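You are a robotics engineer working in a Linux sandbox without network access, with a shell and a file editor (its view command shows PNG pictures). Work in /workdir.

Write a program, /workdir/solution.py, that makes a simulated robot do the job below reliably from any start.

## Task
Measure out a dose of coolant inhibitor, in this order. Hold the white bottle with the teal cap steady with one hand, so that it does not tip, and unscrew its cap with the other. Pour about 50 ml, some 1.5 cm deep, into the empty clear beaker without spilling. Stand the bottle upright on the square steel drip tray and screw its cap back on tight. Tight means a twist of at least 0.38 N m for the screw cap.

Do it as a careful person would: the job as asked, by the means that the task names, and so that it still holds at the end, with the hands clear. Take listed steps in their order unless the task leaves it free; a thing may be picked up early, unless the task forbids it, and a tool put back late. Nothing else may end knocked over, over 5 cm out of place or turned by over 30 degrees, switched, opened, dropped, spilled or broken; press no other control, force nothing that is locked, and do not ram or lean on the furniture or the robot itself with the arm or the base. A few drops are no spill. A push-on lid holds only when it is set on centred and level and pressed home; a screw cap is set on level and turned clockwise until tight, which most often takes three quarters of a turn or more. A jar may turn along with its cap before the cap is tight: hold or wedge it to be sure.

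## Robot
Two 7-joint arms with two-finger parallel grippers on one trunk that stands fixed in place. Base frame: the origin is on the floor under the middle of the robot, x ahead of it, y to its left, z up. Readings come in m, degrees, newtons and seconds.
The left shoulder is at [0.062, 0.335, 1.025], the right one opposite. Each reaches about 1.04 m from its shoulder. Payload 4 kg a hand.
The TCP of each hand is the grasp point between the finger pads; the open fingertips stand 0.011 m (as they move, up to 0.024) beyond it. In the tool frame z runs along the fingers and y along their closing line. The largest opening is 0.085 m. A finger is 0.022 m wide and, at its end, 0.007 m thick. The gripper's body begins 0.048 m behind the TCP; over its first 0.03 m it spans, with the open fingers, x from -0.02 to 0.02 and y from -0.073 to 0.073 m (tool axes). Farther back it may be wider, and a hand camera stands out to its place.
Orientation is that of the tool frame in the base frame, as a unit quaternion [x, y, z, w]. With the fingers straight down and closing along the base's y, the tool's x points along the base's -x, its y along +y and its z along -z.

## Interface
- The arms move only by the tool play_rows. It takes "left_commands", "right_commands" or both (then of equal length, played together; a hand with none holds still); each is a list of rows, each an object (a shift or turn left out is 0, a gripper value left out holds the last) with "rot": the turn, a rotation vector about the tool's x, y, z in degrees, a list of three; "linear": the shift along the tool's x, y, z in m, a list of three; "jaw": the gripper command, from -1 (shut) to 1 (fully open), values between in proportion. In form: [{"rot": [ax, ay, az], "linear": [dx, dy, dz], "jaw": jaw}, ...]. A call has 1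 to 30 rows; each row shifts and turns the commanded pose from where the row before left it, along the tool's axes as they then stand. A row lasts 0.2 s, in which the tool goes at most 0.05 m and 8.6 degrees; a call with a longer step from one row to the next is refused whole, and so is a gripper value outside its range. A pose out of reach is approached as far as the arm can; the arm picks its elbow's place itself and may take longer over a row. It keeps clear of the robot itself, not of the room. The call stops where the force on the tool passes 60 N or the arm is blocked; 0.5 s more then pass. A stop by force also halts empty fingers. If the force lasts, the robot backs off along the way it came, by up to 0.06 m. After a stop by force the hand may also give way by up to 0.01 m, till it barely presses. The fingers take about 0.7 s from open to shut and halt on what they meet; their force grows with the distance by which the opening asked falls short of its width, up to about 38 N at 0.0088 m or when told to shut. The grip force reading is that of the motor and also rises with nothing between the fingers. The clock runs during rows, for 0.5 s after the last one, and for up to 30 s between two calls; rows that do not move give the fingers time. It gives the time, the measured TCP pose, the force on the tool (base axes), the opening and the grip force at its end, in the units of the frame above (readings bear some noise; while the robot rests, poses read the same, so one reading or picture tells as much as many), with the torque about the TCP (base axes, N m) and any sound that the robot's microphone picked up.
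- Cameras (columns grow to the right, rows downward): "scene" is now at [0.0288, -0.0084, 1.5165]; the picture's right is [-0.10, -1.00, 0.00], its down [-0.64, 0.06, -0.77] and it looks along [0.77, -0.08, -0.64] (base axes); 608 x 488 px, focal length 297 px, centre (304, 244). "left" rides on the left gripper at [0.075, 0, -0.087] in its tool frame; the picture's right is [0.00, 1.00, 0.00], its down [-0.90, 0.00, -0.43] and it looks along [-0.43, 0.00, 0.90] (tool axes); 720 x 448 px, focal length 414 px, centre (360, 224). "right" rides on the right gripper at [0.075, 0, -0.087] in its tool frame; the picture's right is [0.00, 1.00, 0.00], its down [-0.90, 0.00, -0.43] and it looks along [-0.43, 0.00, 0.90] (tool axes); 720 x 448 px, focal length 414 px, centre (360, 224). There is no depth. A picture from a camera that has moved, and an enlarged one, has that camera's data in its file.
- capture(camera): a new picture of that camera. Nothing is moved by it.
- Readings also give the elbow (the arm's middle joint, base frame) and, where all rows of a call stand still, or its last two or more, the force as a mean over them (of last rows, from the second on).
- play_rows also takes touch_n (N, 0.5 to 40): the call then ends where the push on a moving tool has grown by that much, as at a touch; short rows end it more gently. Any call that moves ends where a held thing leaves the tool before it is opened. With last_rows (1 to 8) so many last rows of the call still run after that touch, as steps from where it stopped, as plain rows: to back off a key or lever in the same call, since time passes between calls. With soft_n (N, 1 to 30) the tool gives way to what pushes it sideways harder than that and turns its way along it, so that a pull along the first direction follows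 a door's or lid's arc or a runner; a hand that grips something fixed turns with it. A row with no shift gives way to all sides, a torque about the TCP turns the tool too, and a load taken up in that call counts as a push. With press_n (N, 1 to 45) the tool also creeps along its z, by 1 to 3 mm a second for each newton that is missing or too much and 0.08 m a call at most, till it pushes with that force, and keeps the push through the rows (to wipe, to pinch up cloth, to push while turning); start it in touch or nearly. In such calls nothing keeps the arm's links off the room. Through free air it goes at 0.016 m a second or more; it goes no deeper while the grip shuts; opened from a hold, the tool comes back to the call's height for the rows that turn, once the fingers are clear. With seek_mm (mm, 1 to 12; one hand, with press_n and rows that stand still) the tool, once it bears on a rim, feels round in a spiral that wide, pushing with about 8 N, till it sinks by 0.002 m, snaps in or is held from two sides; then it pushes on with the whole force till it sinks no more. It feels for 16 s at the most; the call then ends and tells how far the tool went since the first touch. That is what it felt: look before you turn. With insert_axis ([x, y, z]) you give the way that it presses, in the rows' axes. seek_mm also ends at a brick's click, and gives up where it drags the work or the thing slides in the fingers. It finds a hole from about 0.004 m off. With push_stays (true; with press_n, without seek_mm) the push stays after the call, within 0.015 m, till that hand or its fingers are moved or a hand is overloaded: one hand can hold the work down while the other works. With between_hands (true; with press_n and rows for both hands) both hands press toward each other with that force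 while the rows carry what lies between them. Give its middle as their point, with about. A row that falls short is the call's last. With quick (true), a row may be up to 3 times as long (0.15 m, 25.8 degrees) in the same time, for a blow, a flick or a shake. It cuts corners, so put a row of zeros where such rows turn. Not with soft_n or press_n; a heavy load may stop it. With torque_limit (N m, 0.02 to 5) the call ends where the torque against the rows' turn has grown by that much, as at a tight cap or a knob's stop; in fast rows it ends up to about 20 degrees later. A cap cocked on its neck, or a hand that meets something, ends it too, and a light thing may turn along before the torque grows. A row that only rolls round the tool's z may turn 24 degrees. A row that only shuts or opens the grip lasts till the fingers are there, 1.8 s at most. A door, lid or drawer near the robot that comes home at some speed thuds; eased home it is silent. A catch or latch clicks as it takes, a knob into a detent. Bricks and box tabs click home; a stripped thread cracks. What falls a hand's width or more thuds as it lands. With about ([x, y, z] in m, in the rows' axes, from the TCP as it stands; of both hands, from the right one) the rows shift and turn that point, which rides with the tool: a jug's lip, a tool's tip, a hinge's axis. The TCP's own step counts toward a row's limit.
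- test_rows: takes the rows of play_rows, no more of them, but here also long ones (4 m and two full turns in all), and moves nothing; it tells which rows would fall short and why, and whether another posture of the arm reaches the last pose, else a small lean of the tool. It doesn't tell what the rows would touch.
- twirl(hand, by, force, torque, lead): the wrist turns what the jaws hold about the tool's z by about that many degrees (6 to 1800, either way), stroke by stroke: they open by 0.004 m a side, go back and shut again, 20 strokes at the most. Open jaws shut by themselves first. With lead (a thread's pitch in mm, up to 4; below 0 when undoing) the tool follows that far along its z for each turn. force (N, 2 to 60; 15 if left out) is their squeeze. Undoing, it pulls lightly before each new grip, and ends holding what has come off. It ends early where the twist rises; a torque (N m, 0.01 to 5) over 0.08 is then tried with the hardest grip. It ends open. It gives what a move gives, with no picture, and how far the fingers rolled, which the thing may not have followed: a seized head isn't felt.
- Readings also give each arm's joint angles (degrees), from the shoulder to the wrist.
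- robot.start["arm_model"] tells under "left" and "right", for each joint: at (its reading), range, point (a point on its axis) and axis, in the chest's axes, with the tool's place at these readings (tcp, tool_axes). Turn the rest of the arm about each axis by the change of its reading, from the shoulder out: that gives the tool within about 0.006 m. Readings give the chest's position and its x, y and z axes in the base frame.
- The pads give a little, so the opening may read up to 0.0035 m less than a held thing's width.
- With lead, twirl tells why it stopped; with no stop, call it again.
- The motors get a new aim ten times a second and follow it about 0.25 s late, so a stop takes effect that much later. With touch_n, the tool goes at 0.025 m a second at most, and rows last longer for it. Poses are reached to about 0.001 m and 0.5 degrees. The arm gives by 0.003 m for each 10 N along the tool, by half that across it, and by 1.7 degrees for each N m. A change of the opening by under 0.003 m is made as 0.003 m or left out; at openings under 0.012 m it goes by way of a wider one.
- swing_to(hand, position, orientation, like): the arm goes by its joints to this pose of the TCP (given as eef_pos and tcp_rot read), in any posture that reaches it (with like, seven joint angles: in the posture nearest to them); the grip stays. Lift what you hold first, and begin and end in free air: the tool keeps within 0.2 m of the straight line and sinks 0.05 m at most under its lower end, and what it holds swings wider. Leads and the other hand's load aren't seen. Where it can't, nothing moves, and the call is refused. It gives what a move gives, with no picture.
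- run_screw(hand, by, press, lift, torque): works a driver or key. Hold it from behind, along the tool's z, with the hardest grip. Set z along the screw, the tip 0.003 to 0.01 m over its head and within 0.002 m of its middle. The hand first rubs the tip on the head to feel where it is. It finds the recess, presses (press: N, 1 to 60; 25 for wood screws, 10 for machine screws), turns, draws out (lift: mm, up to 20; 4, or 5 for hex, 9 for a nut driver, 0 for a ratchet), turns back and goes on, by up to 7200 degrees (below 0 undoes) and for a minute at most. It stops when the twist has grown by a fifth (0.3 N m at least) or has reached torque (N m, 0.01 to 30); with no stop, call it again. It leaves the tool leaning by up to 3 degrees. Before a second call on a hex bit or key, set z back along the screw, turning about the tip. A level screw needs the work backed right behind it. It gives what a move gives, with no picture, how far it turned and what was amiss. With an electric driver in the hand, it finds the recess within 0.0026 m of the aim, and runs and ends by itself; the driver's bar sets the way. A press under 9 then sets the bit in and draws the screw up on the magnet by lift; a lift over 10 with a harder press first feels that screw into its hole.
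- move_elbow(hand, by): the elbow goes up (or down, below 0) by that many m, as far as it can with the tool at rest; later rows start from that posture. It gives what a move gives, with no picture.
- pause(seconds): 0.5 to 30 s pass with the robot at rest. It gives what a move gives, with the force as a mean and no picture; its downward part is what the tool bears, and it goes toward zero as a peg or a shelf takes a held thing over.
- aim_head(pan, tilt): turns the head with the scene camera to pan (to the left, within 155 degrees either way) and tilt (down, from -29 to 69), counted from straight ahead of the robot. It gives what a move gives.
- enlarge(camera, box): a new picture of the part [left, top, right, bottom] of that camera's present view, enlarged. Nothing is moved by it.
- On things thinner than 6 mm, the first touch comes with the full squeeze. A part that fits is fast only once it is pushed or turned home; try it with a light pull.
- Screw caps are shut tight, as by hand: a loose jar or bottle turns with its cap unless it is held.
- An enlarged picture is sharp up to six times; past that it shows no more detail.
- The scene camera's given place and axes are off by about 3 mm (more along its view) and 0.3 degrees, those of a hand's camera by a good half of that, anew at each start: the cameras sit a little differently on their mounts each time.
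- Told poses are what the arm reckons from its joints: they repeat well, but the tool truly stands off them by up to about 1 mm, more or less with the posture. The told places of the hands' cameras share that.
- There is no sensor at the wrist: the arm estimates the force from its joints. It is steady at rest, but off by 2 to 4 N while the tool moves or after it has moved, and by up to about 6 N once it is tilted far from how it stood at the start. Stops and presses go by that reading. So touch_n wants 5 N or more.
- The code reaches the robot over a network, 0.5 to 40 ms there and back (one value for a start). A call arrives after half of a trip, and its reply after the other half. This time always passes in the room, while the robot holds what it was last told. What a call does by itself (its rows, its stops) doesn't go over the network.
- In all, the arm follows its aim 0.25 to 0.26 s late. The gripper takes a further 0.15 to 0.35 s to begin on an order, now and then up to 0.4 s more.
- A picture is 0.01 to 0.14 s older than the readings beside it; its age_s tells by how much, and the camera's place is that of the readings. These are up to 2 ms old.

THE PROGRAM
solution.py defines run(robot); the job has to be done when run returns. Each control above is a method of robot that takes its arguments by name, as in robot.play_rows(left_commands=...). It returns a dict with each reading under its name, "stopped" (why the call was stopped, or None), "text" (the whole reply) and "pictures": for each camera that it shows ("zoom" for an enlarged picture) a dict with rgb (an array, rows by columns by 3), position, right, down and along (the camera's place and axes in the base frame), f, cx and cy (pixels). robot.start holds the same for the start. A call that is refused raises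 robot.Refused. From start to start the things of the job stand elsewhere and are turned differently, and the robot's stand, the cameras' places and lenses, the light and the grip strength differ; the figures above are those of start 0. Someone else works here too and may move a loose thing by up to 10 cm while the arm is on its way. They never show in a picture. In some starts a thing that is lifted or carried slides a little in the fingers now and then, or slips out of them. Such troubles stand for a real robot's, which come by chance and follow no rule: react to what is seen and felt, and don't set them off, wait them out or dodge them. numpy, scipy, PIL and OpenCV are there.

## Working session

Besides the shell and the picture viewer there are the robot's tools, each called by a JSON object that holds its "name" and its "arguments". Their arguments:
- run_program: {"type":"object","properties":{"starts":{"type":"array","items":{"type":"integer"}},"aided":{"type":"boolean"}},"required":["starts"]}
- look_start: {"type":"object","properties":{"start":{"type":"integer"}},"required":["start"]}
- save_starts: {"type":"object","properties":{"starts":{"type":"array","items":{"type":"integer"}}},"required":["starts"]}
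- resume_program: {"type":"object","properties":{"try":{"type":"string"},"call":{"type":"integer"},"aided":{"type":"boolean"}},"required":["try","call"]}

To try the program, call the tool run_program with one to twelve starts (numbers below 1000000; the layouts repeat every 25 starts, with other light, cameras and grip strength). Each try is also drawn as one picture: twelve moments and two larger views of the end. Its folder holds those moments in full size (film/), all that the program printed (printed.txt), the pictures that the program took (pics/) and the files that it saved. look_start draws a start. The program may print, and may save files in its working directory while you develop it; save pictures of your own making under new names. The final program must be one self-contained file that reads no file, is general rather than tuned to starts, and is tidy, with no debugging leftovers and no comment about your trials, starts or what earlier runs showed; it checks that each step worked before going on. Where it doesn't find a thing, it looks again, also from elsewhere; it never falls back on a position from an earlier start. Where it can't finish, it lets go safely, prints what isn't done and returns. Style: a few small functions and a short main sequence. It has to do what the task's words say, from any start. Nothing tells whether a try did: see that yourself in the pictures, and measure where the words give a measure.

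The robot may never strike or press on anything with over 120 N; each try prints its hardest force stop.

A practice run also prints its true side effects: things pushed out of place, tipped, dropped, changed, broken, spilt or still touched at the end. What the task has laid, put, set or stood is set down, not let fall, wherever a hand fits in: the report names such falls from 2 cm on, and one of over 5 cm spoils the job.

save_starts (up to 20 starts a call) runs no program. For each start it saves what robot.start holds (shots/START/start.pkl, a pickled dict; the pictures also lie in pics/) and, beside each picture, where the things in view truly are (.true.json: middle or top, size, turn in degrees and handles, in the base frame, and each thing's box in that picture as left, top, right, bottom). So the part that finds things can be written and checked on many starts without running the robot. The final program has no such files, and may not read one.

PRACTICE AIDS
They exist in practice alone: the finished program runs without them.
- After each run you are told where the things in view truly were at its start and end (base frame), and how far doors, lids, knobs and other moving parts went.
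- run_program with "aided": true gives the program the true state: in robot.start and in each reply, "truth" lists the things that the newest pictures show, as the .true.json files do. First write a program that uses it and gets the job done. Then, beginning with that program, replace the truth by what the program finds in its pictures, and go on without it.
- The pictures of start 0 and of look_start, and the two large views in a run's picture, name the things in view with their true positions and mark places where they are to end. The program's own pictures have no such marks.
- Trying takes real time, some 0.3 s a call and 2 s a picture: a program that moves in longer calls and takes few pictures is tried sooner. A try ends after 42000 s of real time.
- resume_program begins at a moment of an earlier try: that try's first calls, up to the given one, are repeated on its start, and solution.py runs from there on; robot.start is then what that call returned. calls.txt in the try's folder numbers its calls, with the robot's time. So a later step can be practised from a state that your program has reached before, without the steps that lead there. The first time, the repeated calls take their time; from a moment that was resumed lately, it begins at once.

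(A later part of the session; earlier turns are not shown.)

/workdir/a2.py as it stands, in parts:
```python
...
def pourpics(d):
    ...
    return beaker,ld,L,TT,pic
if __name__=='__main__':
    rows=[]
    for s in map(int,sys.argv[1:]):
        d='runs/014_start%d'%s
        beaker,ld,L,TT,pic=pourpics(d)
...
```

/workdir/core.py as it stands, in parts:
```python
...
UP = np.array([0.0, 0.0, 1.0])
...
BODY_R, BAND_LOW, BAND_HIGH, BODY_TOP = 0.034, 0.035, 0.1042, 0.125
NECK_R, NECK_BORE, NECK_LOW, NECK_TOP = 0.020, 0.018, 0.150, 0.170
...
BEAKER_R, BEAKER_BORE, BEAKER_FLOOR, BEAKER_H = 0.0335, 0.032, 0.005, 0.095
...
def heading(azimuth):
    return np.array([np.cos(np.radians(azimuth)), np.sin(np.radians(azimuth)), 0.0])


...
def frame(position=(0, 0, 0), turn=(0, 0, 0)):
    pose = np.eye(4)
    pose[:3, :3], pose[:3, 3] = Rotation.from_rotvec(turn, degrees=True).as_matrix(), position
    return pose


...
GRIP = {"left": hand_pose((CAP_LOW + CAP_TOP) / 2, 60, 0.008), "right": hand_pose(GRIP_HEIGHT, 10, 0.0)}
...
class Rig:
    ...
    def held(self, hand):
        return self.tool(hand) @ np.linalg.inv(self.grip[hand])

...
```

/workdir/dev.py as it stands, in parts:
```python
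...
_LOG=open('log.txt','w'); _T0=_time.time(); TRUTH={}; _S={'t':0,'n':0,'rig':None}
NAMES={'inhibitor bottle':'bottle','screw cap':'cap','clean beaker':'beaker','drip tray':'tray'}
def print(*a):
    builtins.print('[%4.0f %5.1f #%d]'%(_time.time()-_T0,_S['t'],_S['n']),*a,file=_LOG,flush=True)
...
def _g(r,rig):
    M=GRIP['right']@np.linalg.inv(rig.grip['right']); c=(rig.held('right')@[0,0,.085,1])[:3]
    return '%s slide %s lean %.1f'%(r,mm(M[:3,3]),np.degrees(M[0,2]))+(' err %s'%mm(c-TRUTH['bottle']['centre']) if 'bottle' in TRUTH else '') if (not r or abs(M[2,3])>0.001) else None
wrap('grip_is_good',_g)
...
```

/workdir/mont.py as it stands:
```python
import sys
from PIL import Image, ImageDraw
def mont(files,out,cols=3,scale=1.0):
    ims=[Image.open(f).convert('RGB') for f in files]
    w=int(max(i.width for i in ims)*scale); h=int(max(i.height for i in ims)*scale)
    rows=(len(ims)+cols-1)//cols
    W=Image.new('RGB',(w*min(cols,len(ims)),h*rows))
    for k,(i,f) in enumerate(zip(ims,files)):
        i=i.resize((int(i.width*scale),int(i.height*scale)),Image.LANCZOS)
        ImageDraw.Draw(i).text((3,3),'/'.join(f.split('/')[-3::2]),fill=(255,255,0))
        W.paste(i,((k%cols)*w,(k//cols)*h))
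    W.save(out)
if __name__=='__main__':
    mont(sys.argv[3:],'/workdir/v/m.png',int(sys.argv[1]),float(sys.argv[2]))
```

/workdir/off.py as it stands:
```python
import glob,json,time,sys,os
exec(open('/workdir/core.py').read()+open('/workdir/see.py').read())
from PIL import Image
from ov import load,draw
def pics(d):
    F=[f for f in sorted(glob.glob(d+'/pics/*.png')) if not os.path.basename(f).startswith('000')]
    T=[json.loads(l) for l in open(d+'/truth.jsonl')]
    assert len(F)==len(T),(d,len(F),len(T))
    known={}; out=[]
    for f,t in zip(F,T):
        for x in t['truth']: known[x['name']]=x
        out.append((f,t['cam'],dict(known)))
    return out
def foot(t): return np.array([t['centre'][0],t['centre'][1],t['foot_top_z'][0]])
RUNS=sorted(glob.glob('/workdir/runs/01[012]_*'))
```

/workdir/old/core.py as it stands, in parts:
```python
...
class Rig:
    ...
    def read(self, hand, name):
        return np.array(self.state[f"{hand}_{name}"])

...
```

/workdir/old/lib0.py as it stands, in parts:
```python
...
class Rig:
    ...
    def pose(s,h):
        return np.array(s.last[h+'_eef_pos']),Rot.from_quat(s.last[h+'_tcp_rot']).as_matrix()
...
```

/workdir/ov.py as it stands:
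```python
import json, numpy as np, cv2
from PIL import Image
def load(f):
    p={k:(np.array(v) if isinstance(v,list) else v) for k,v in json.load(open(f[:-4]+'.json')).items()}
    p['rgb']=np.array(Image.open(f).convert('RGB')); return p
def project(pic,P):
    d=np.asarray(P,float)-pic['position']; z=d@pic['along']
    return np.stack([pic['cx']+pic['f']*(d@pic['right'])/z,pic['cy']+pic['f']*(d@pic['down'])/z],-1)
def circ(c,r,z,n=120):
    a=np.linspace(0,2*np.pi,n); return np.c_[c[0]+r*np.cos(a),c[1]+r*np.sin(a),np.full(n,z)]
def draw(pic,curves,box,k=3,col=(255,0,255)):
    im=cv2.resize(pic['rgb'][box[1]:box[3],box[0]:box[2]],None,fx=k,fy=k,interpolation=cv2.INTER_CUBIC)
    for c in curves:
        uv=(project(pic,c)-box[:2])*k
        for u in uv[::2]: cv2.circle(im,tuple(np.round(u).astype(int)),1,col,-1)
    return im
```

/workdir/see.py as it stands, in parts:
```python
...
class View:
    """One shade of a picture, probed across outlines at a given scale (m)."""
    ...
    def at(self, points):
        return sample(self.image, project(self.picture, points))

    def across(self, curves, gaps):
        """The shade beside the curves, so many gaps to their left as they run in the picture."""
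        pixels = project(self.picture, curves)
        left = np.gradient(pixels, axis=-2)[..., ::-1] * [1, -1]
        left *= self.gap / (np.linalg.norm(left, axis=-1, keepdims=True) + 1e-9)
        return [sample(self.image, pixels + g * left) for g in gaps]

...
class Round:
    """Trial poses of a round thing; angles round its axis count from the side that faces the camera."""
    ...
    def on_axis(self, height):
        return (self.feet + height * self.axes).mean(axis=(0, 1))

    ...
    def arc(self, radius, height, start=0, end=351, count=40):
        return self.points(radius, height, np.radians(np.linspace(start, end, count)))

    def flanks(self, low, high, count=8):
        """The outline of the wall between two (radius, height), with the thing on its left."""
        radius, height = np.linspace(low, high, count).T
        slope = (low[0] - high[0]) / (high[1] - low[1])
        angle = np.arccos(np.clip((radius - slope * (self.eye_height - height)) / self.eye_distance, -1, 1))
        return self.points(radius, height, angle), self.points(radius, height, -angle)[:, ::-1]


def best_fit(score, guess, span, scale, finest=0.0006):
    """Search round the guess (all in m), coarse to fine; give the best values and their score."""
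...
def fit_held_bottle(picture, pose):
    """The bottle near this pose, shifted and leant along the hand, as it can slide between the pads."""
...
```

View /workdir/v/m.png

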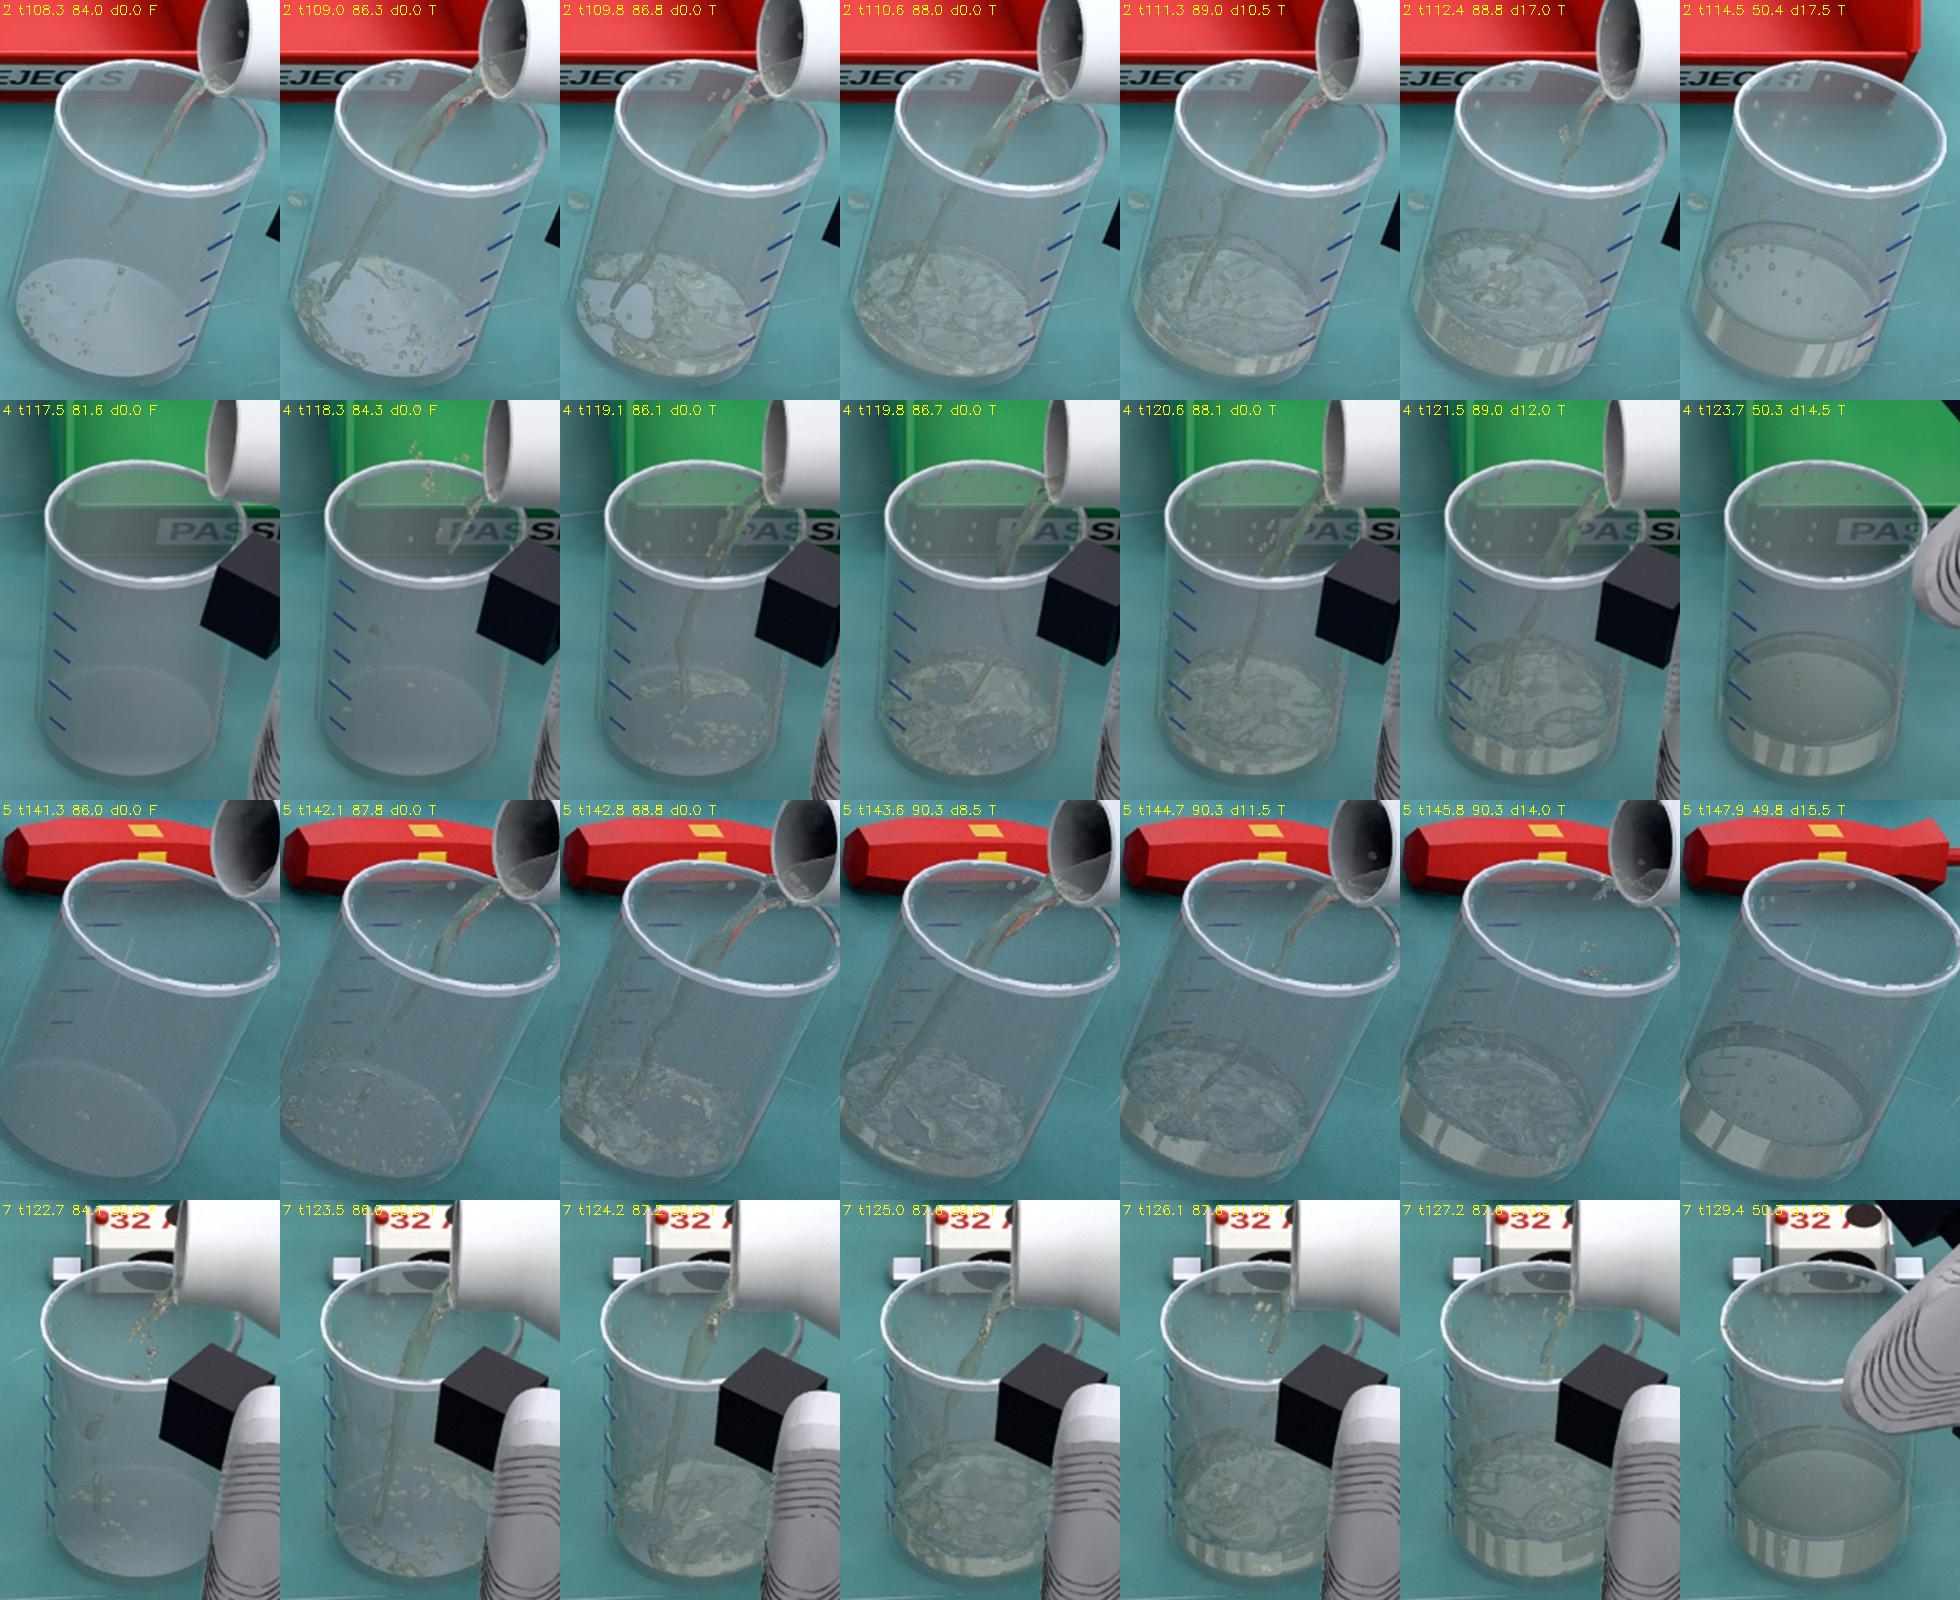

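```bash
cd /workdir && cat > a3.py <<'E'
from a2 import *
def prof(p,e,beaker,a0=-60,a1=15,red=np.nanmedian):
    heights=np.arange(-0.006,0.06,0.0005)
    wall=np.concatenate([Round(p,beaker[None]).arc(BEAKER_BORE,h,a0,a1) for h in heights])
    now,before=(View(q,yellowness,beaker,0.0005).at(wall) for q in (p,e))
    return heights,red(now-before,axis=1),now-before
if __name__=='__main__':
    W,H=480,330; tiles=[]
    cols=[(120,120,120),(160,160,255),(0,0,255),(0,200,200),(0,170,0),(230,160,0),(255,0,0),(0,0,0)]
    for s in (2,3,4,5,7,8,9,10,12,17,20,22):
        beaker,ld,L,TT,pic=pourpics('runs/014_start%d'%s)
        e=ld(L[0][0]-2); im=np.full((H,W,3),255,np.uint8)
        for v in (0,.05,.1,.15): cv2.line(im,(0,int(280-v*1500)),(W,int(280-v*1500)),(220,220,220))
        for h in range(0,60,10): cv2.line(im,(50+7*h,0),(50+7*h,H),(220,220,220))
        for (n,dep,wet,tilt),c in zip(L[-8:],cols):
            h,t,_=prof(ld(n),e,beaker)
            cv2.polylines(im,[np.c_[50+7000*h,280-np.nan_to_num(t)*1500].astype(np.int32)],False,c,1,cv2.LINE_AA)
        cv2.putText(im,'%d  '%s+' '.join('%.0f'%l[1] for l in L[-8:]),(5,15),0,0.5,(0,0,0))
        cv2.putText(im,' '.join('%.0f'%l[3] for l in L[-8:]),(5,320),0,0.5,(0,0,0))
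        tiles.append(im)
    Image.fromarray(np.vstack([np.hstack(tiles[i:i+4]) for i in (0,4,8)])).save('v/m.png')
E
python a3.py
```

```text
(no output)
```

View /workdir/v/m.png

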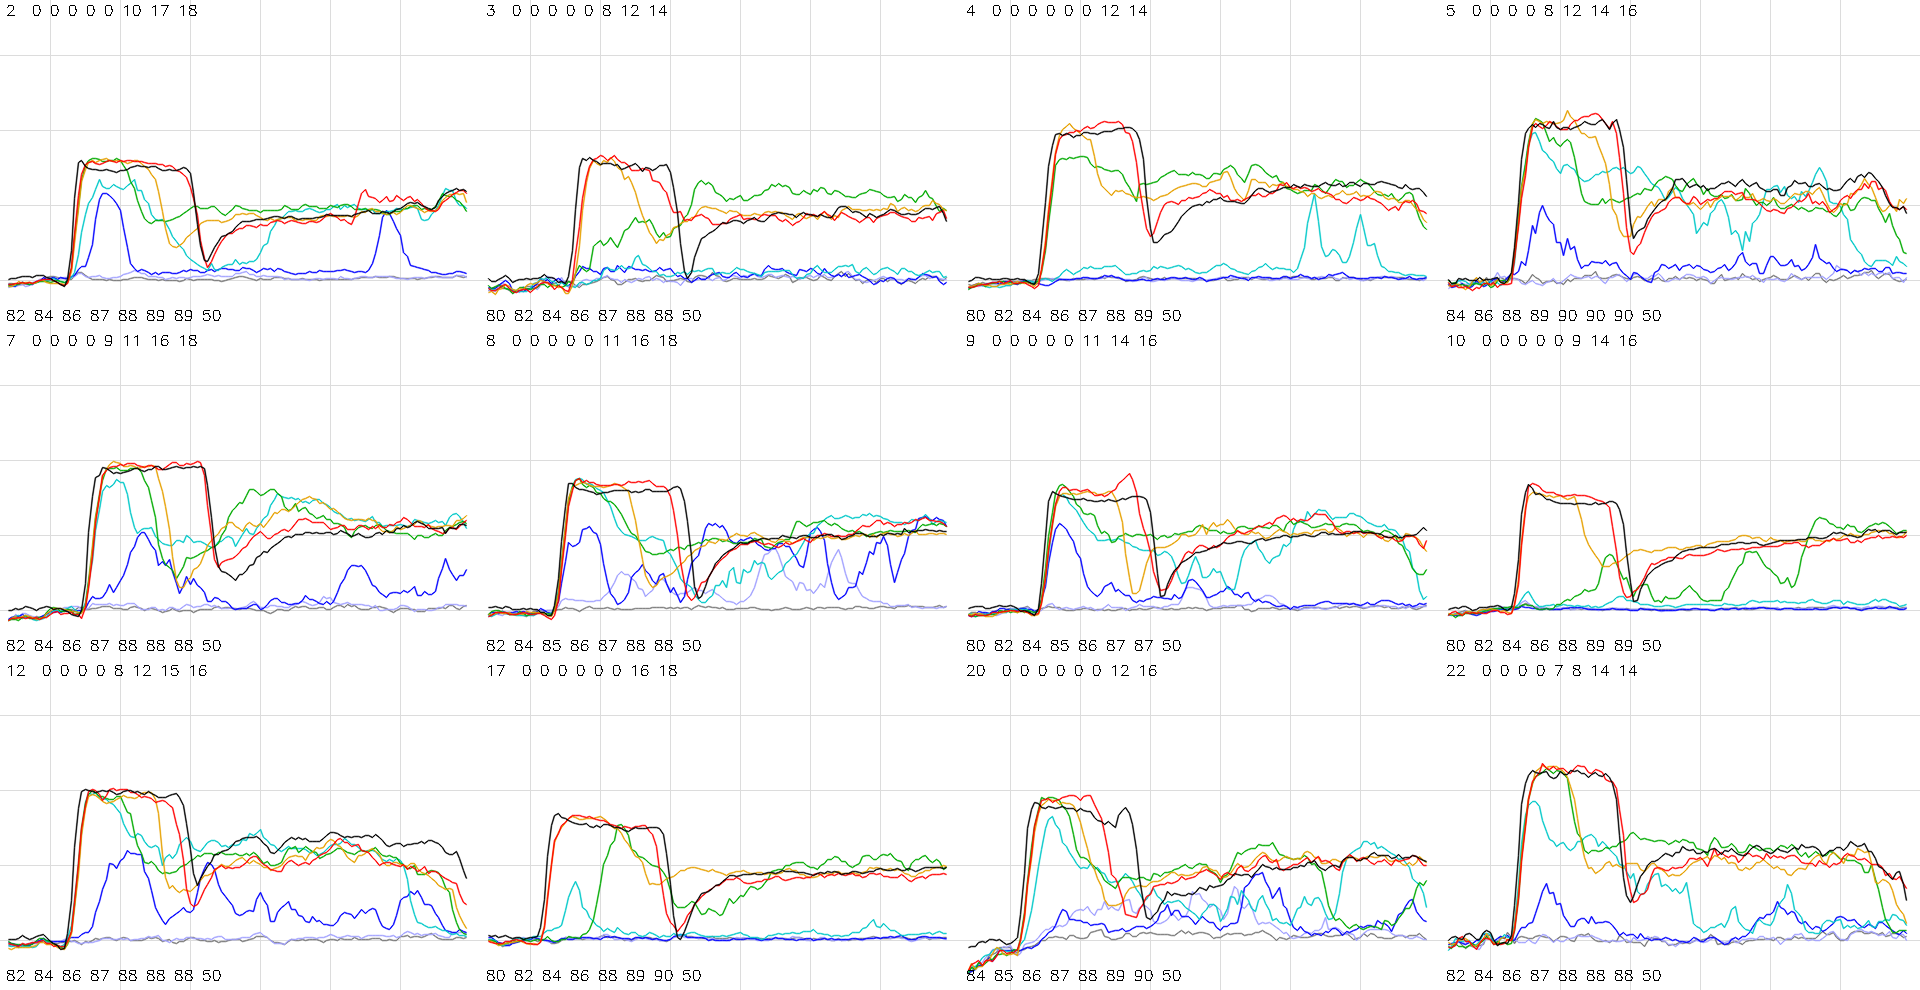

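```bash
cd /workdir
cat > h1.py <<'E'
from off import *
import pickle
def allpics(d):
    F=[f for f in sorted(glob.glob(d+'/pics/*.png')) if not os.path.basename(f).startswith('000')]
    C=[l.split() for l in open(d+'/calls.txt')]
    N=[int(c[0]) for c in C if c[3] in('capture','enlarge')]
    T={}
    for l in open(d+'/truth.jsonl'):
        t=json.loads(l); T[t['n']]={x['name']:x for x in t['truth'] if 'centre' in x}
    return [(f,n,T.get(n,{})) for f,n in zip(F,N)]
def toolpose(p):
    # camera axes in tool frame
    a=np.radians(25.5); Rc=np.array([[0,1,0],[-np.cos(a),0,-np.sin(a)],[-np.sin(a),0,np.cos(a)]]).T
    R=np.array([p['right'],p['down'],p['along']]).T@Rc.T
    M=np.eye(4); M[:3,:3]=R; M[:3,3]=p['position']-R@[0.075,0,-0.087]; return M
if __name__=='__main__':
    S=pickle.load(open('shots/0/start.pkl','rb')); p=S['pictures']['right']
    print(toolpose(p).round(4),S['right_eef_pos'],S['right_tcp_rot'])
    out=[]
    for d in sorted(glob.glob('runs/01[0-4]_*')):
        for f,n,T in allpics(d):
            if not f.endswith('right.png') or 'inhibitor bottle' not in T: continue
            p={k:np.array(v) for k,v in json.load(open(f[:-4]+'.json')).items()}
            nom=toolpose(p)@np.linalg.inv(GRIP['right']); b=T['inhibitor bottle']
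            c=(np.linalg.inv(nom)@np.r_[b['centre'],1])[:3]-[0,0,.085]
            if abs(c[0])<0.025 and abs(c[1])<0.01 and -0.07<c[2]<0.01: out.append((f,n,c,b['tilt'],nom))
    pickle.dump(out,open('v/held.pkl','wb')); print(len(out))
    for f,n,c,t,_ in out:
        if c[2]<-0.012 or t>4: print(f,(c*1e3).round(),t)
E
python h1.py
```

```text
[[-1.0000e+00 -1.2000e-03  3.0000e-04  3.9030e-01]
 [-1.1000e-03  1.0000e+00  8.0000e-04 -2.4380e-01]
 [-3.0000e-04  9.0000e-04 -1.0000e+00  1.1661e+00]
 [ 0.0000e+00  0.0000e+00  0.0000e+00  1.0000e+00]] [0.3902, -0.2433, 1.1662] [0.0, 1.0, 0.0, 0.0]Traceback (most recent call last):
  File "/workdir/h1.py", line 21, in <module>
    for f,n,T in allpics(d):
                 ~~~~~~~^^^
  File "/workdir/h1.py", line 9, in allpics
    t=json.loads(l); T[t['n']]={x['name']:x for x in t['truth'] if 'centre' in x}
                       ~^^^^^
KeyError: 'n'
```

```bash
cd /workdir && python - <<'E'
s=open('h1.py').read()
s=s.replace("""    for l in open(d+'/truth.jsonl'):
        t=json.loads(l); T[t['n']]=""","""    for n,l in zip(N,open(d+'/truth.jsonl')):
        t=json.loads(l); T[t.get('n',n)]=""")
open('h1.py','w').write(s)
E
python h1.py | tail -n +5
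```

```text
362
runs/011_start6/pics/024_right.png [  1.  -1. -39.] 0
runs/011_start6/pics/026_right.png [  1.  -3. -39.] 0
runs/011_start6/pics/028_right.png [  1.  -2. -39.] 0
runs/011_start6/pics/031_right.png [  1.  -2. -39.] 0
runs/011_start7/pics/025_right.png [  5.  -1. -50.] 0
runs/011_start7/pics/027_right.png [  4.  -1. -50.] 0
runs/011_start7/pics/029_right.png [  3.  -0. -50.] 0
runs/011_start7/pics/032_right.png [  2.  -1. -50.] 0
runs/013_start6/pics/025_right.png [  6.  -2. -62.] 2
runs/014_start10/pics/043_right.png [ -6.   1. -15.] 4
runs/014_start10/pics/162_right.png [ -2.   1. -18.] 2
runs/014_start17/pics/063_right.png [ -2.   1. -14.] 0
runs/014_start17/pics/065_right.png [ -2.   0. -14.] 0
runs/014_start17/pics/068_right.png [ -2.   1. -13.] 1
runs/014_start17/pics/073_right.png [ -4.  -0. -18.] 0
runs/014_start17/pics/135_right.png [ -6.   1. -25.] 3
runs/014_start20/pics/158_right.png [ -8.  -0. -18.] 4
runs/014_start22/pics/096_right.png [ -2.   1. -17.] 2
runs/014_start22/pics/160_right.png [ -6.   1. -28.] 3
runs/014_start4/pics/137_right.png [ -5.  -0. -24.] 6
```

```bash
cd /workdir && cat > h2.py <<'E'
from off import *
import pickle
def edge_points(view,curves,full):
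    left,right=view.across(curves,(1,-1)); return np.tanh((left-right)/full)
def held_score(picture,bottle,scale,top):
    view=View(picture,whiteness,bottle.on_axis(BAND_HIGH),scale)
    profile=[(BODY_R,BAND_HIGH+0.003),(BODY_R,BODY_TOP),(NECK_R,NECK_LOW),(NECK_R,top)]
    walls=[c for a,b in zip(profile,profile[1:]) for c in bottle.flanks(a,b,6)]
    pts=np.concatenate([edge_points(view,bottle.arc(BODY_R,BAND_HIGH,-65,65,18),1.0)]+[edge_points(view,c,0.5) for c in walls],axis=-1)
    return np.nansum(pts,-1)/np.maximum(np.isfinite(pts).sum(-1),30)
def fit2(picture,pose,top=0.165):
    pivot,lever=BODY_TOP-0.007,0.02
    def placed(trials):
        lean=trials[:,3:]/lever
        axes=np.sin(lean)*heading(0)+np.cos(lean)*UP
        return trials[:,:3]+pivot*(UP-axes),axes
    def score(trials,scale):
        feet,axes=(v@pose[:3,:3].T for v in placed(trials))
        return held_score(picture,Round(picture,feet+pose[:3,3],axes),scale,top)
    best,q=best_fit(score,[0,0,-0.02,0],[0.016,0.002,0.026,0.004],0.002,0.0003)
    return frame(placed(best[None])[0][0],(0,np.degrees(best[3]/lever),0)),q
def one(a):
    f,n,c,t,nom=a; p=load(f); t0=time.process_time()
    M,q=fit2(p,nom); dt=time.process_time()-t0
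    M0,q0=fit_held_bottle(p,nom)
    return f,c,t,M,q,M0,q0,dt
if __name__=='__main__':
    from multiprocessing import Pool
    H=pickle.load(open('v/held.pkl','rb'))
    R=Pool(8).map(one,H); pickle.dump(R,open('v/held2.pkl','wb'))
    last=None
    E=[];E0=[]
    for f,c,t,M,q,M0,q0,dt in R:
        d=f.split('/')[1]
        cen=lambda M:(M@[0,0,.085,1])[:3]-[0,0,.085]
        if d!=last: base=cen(M)-c; base0=cen(M0)-c; l0=np.degrees(M[0,2]); last=d
        e=(cen(M)-c-base)*1e3; e0=(cen(M0)-c-base0)*1e3; E.append([*e,q]); E0.append([*e0,q0])
        if np.abs(e).max()>2.5 or q<0.65 or c[2]<-0.012 or t>3: print(f[5:],'true',(c*1e3).round(),t,'| q%.2f'%q,'err',e.round(1),'lean %.1f'%(np.degrees(M[0,2])-l0),'| old q%.2f'%q0,e0.round(1))
    E=np.array(E); print(np.abs(E).mean(0),np.percentile(E[:,3],[0,5,50]),np.abs(E0).mean(0),dt)
E
nproc; python h2.py
```

```text
2
011_start10/pics/028_right.png true [-1.  1. -7.] 4 | q0.76 err [ 0.1 -0.2  0.5] lean -3.9 | old q0.81 [ 0.1 -0.3  0.6]
011_start10/pics/030_right.png true [-2.  1. -7.] 4 | q0.80 err [1.  0.2 0.5] lean -4.3 | old q0.84 [0.8 0.1 0.5]
011_start10/pics/032_right.png true [-1.  2. -6.] 4 | q0.78 err [ 0.7 -0.7  0. ] lean -4.5 | old q0.82 [ 0.2 -0.7  0.1]
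011_start6/pics/024_right.png true [  1.  -1. -39.] 0 | q0.70 err [ 0.4 -0.5  0.3] lean 0.4 | old q0.16 [-2.2 -1.1 22.9]
011_start6/pics/026_right.png true [  1.  -3. -39.] 0 | q0.41 err [-12.4   0.9   1.5] lean -5.7 | old q0.19 [ 0.5  0.2 32.4]
011_start6/pics/028_right.png true [  1.  -2. -39.] 0 | q0.54 err [5.4 0.1 1. ] lean -12.1 | old q0.15 [-0.8  0.2 27.9]
011_start6/pics/031_right.png true [  1.  -2. -39.] 0 | q0.50 err [5.8 0.2 1.2] lean -12.6 | old q0.14 [ 0.8 -0.2 26.8]
011_start7/pics/025_right.png true [  5.  -1. -50.] 0 | q0.33 err [3.2 0.  8.8] lean -7.3 | old q0.12 [-2.1 -0.7 43.8]
011_start7/pics/027_right.png true [  4.  -1. -50.] 0 | q0.30 err [-10.7   2.5   8.4] lean -11.0 | old q0.17 [-13.9  -2.   50.9]
011_start7/pics/029_right.png true [  3.  -0. -50.] 0 | q0.26 err [-7.7 -0.1  7. ] lean -18.5 | old q0.13 [ 1.1 -1.3 38.9]
011_start7/pics/032_right.png true [  2.  -1. -50.] 0 | q0.26 err [-7.5  0.2  6.9] lean -18.3 | old q0.14 [ 3.1 -0.2 39.6]
013_start6/pics/025_right.png true [  6.  -2. -62.] 2 | q0.26 err [ 8.5 -0.9 66.9] lean 0.7 | old q0.29 [ 7.9 -2.7 72.5]
014_start10/pics/043_right.png true [ -6.   1. -15.] 4 | q0.55 err [ 0.8 -0.3  0.7] lean -6.6 | old q0.79 [-0.3 -0.3  0.5]
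014_start10/pics/162_right.png true [ -2.   1. -18.] 2 | q0.73 err [ 0.8 -0.3  0.7] lean -3.4 | old q0.78 [ 0.2 -0.3  0.5]
014_start17/pics/063_right.png true [ -2.   1. -14.] 0 | q0.89 err [ 0.7 -0.4  0. ] lean -1.3 | old q0.91 [-0.3 -0.5  0. ]
014_start17/pics/065_right.png true [ -2.   0. -14.] 0 | q0.90 err [0.8 0.1 0.7] lean -1.3 | old q0.92 [-0.4  0.1  0.6]
014_start17/pics/068_right.png true [ -2.   1. -13.] 1 | q0.88 err [ 0.5 -0.1 -0. ] lean -0.9 | old q0.90 [ 0.6 -0.1 -0.2]
014_start17/pics/073_right.png true [ -4.  -0. -18.] 0 | q0.77 err [0.7 0.8 0.1] lean -2.1 | old q0.53 [3.8 0.8 7.5]
014_start17/pics/135_right.png true [ -6.   1. -25.] 3 | q0.80 err [-0.2 -0.4 -0.2] lean -3.9 | old q0.27 [ 1.9 -0.3 13.3]
014_start20/pics/077_right.png true [-4.  1. -6.] 4 | q0.76 err [ 1.3 -1.   0. ] lean -5.2 | old q0.84 [ 0.7 -1.   0.1]
014_start20/pics/158_right.png true [ -8.  -0. -18.] 4 | q0.75 err [ 0.6 -0.1 -0.4] lean -8.2 | old q0.29 [-2.1 -0.1  4.8]
014_start22/pics/096_right.png true [ -2.   1. -17.] 2 | q0.69 err [ 0.6 -0.6  0.2] lean -3.8 | old q0.57 [-0.  -0.5  2.3]
014_start22/pics/160_right.png true [ -6.   1. -28.] 3 | q0.60 err [ 0.5 -0.1  0. ] lean -9.6 | old q0.30 [-2.  -0.1 14.3]
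014_start4/pics/137_right.png true [ -5.  -0. -24.] 6 | q0.76 err [-0.   0.5 -0.1] lean -6.6 | old q0.36 [-1.8  0.4  4.3]
014_start9/pics/155_right.png true [-1.  0. -4.] 4 | q0.86 err [ 0.1  0.2 -0.2] lean -4.1 | old q0.90 [ 0.2  0.2 -0.2]
[0.49599057 0.33763295 0.51725299 0.84768258] [0.25536585 0.76146124 0.86909188] [0.42584296 0.3449681  1.34171821 0.86592299] 0.27612811400000226
```

```bash
cd /workdir && cat > c1.py <<'E'
from h1 import *
out=[]
for d in sorted(glob.glob('runs/01[34]_*')):
    for f,n,T in allpics(d):
        if not f.endswith('left.png') or 'screw cap' not in T: continue
        p={k:np.array(v) for k,v in json.load(open(f[:-4]+'.json')).items()}
        nom=toolpose(p)@np.linalg.inv(GRIP['left']); c=T['screw cap']; b=T.get('inhibitor bottle')
        rel=(np.linalg.inv(nom)@np.r_[c['centre'],1])[:3]-[0,0,.165]
        off=np.subtract(c['centre'],b['centre'])-[0,0,.08] if b else np.ones(3)
        kind='aside' if np.linalg.norm(off)>0.03 else 'sight' if rel[2]<-0.02 else 'on'
        out.append((f,n,kind,rel,c,b,nom))
pickle.dump(out,open('v/cap.pkl','wb'))
for f,n,kind,rel,c,b,nom in out:
    if kind=='aside' or c['tilt']>0: print(f,kind,(rel*1e3).round(),c['tilt'])
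E
python c1.py
```

```text
runs/013_start0/pics/079_left.png on [ 1. -1.  0.] 1
runs/013_start0/pics/090_left.png aside [ 2. -0. -1.] 0
runs/013_start0/pics/132_left.png aside [ 1. -0. -0.] 0
runs/013_start1/pics/038_left.png on [ 0.  0. -0.] 1
runs/013_start1/pics/051_left.png on [ 1.  1. -0.] 1
runs/013_start1/pics/055_left.png aside [ 1.  1. -0.] 1
runs/013_start1/pics/105_left.png aside [ 1.  0. -1.] 1
runs/013_start1/pics/127_left.png on [-0.  1.  1.] 1
runs/013_start6/pics/102_left.png on [1. 1. 1.] 1
runs/013_start6/pics/109_left.png on [-0.  0.  1.] 1
runs/013_start6/pics/120_left.png aside [1. 1. 0.] 0
runs/013_start6/pics/158_left.png aside [-1.  1.  1.] 2
runs/013_start6/pics/185_left.png on [2. 0. 0.] 1
runs/014_start10/pics/085_left.png aside [ 0.  0. -1.] 0
runs/014_start10/pics/175_left.png aside [-1. -0.  1.] 2
runs/014_start12/pics/072_left.png on [ 0. -1. -1.] 1
runs/014_start12/pics/084_left.png aside [ 1.  0. -2.] 0
runs/014_start12/pics/176_left.png aside [ 0. -0. -1.] 0
runs/014_start12/pics/197_left.png on [-0.  1.  1.] 1
runs/014_start12/pics/203_left.png on [ 2. -0.  1.] 1
runs/014_start17/pics/059_left.png aside [-1.  0. -3.] 0
runs/014_start17/pics/147_left.png aside [-6. -0.  5.] 7
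runs/014_start17/pics/152_left.png aside [-6.  1.  5.] 7
runs/014_start2/pics/060_left.png aside [ 0.  1. -1.] 0
runs/014_start2/pics/153_left.png aside [ 0.  0. -1.] 0
runs/014_start20/pics/054_left.png on [ 0. -0. -1.] 1
runs/014_start20/pics/059_left.png aside [-0.  0. -1.] 0
runs/014_start20/pics/170_left.png aside [-1.  0.  0.] 1
runs/014_start22/pics/079_left.png aside [2. 0. 0.] 0
runs/014_start22/pics/189_left.png aside [2. 1. 0.] 0
runs/014_start22/pics/222_left.png on [2. 0. 1.] 1
runs/014_start3/pics/075_left.png on [ 2. -1.  1.] 1
runs/014_start3/pics/086_left.png aside [-1.  0.  1.] 0
runs/014_start3/pics/176_left.png aside [-2. -1.  2.] 0
runs/014_start3/pics/182_left.png aside [-3. -1.  1.] 0
runs/014_start3/pics/192_left.png on [-1.  0.  1.] 1
runs/014_start3/pics/204_left.png on [1. 1. 1.] 1
runs/014_start3/pics/209_left.png on [ 1. -1.  1.] 1
runs/014_start4/pics/059_left.png aside [ 1. -1.  0.] 0
runs/014_start4/pics/149_left.png aside [-1. -0.  0.] 5
runs/014_start4/pics/154_left.png aside [-1. -1.  0.] 5
runs/014_start4/pics/160_left.png aside [-1. -1. -0.] 5
runs/014_start4/pics/166_left.png aside [-1. -0.  0.] 8
runs/014_start5/pics/072_left.png on [ 2. -0. -0.] 1
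runs/014_start5/pics/083_left.png aside [ 1. -0. -1.] 0
runs/014_start5/pics/179_left.png aside [ 1.  0. -1.] 0
runs/014_start5/pics/201_left.png on [0. 1. 0.] 1
runs/014_start5/pics/206_left.png on [3. 0. 0.] 1
runs/014_start7/pics/073_left.png on [-0.  0.  0.] 1
runs/014_start7/pics/078_left.png aside [-1. -1.  0.] 2
runs/014_start7/pics/168_left.png aside [-2.  0.  2.] 1
runs/014_start8/pics/073_left.png on [ 1. -1.  0.] 1
runs/014_start8/pics/079_left.png on [ 0. -1. -0.] 1
runs/014_start8/pics/084_left.png aside [ 0. -0.  0.] 1
runs/014_start8/pics/178_left.png aside [-2. -0.  5.] 5
runs/014_start8/pics/183_left.png aside [-2. -1.  4.] 5
runs/014_start8/pics/189_left.png aside [-2. -1.  5.] 6
runs/014_start8/pics/195_left.png aside [-2. -1.  5.] 6
runs/014_start9/pics/076_left.png on [ 0. -0. -1.] 1
runs/014_start9/pics/081_left.png aside [ 1.  0. -1.] 1
runs/014_start9/pics/169_left.png aside [-2. -0. -0.] 0
runs/014_start9/pics/179_left.png on [-1. -0.  1.] 1
runs/014_start9/pics/191_left.png on [-0. -0.  2.] 1
runs/014_start9/pics/197_left.png on [-0. -0.  1.] 1
```

```bash
cd /workdir && python mont.py 3 0.85 runs/014_start4/pics/059_left.png runs/014_start4/pics/149_left.png runs/014_start4/pics/166_left.png runs/014_start17/pics/147_left.png runs/014_start8/pics/178_left.png runs/014_start17/pics/157_left.png runs/014_start17/pics/179_left.png runs/014_start17/pics/028_left.png runs/014_start3/pics/176_left.png
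```

```text
(no output)
```

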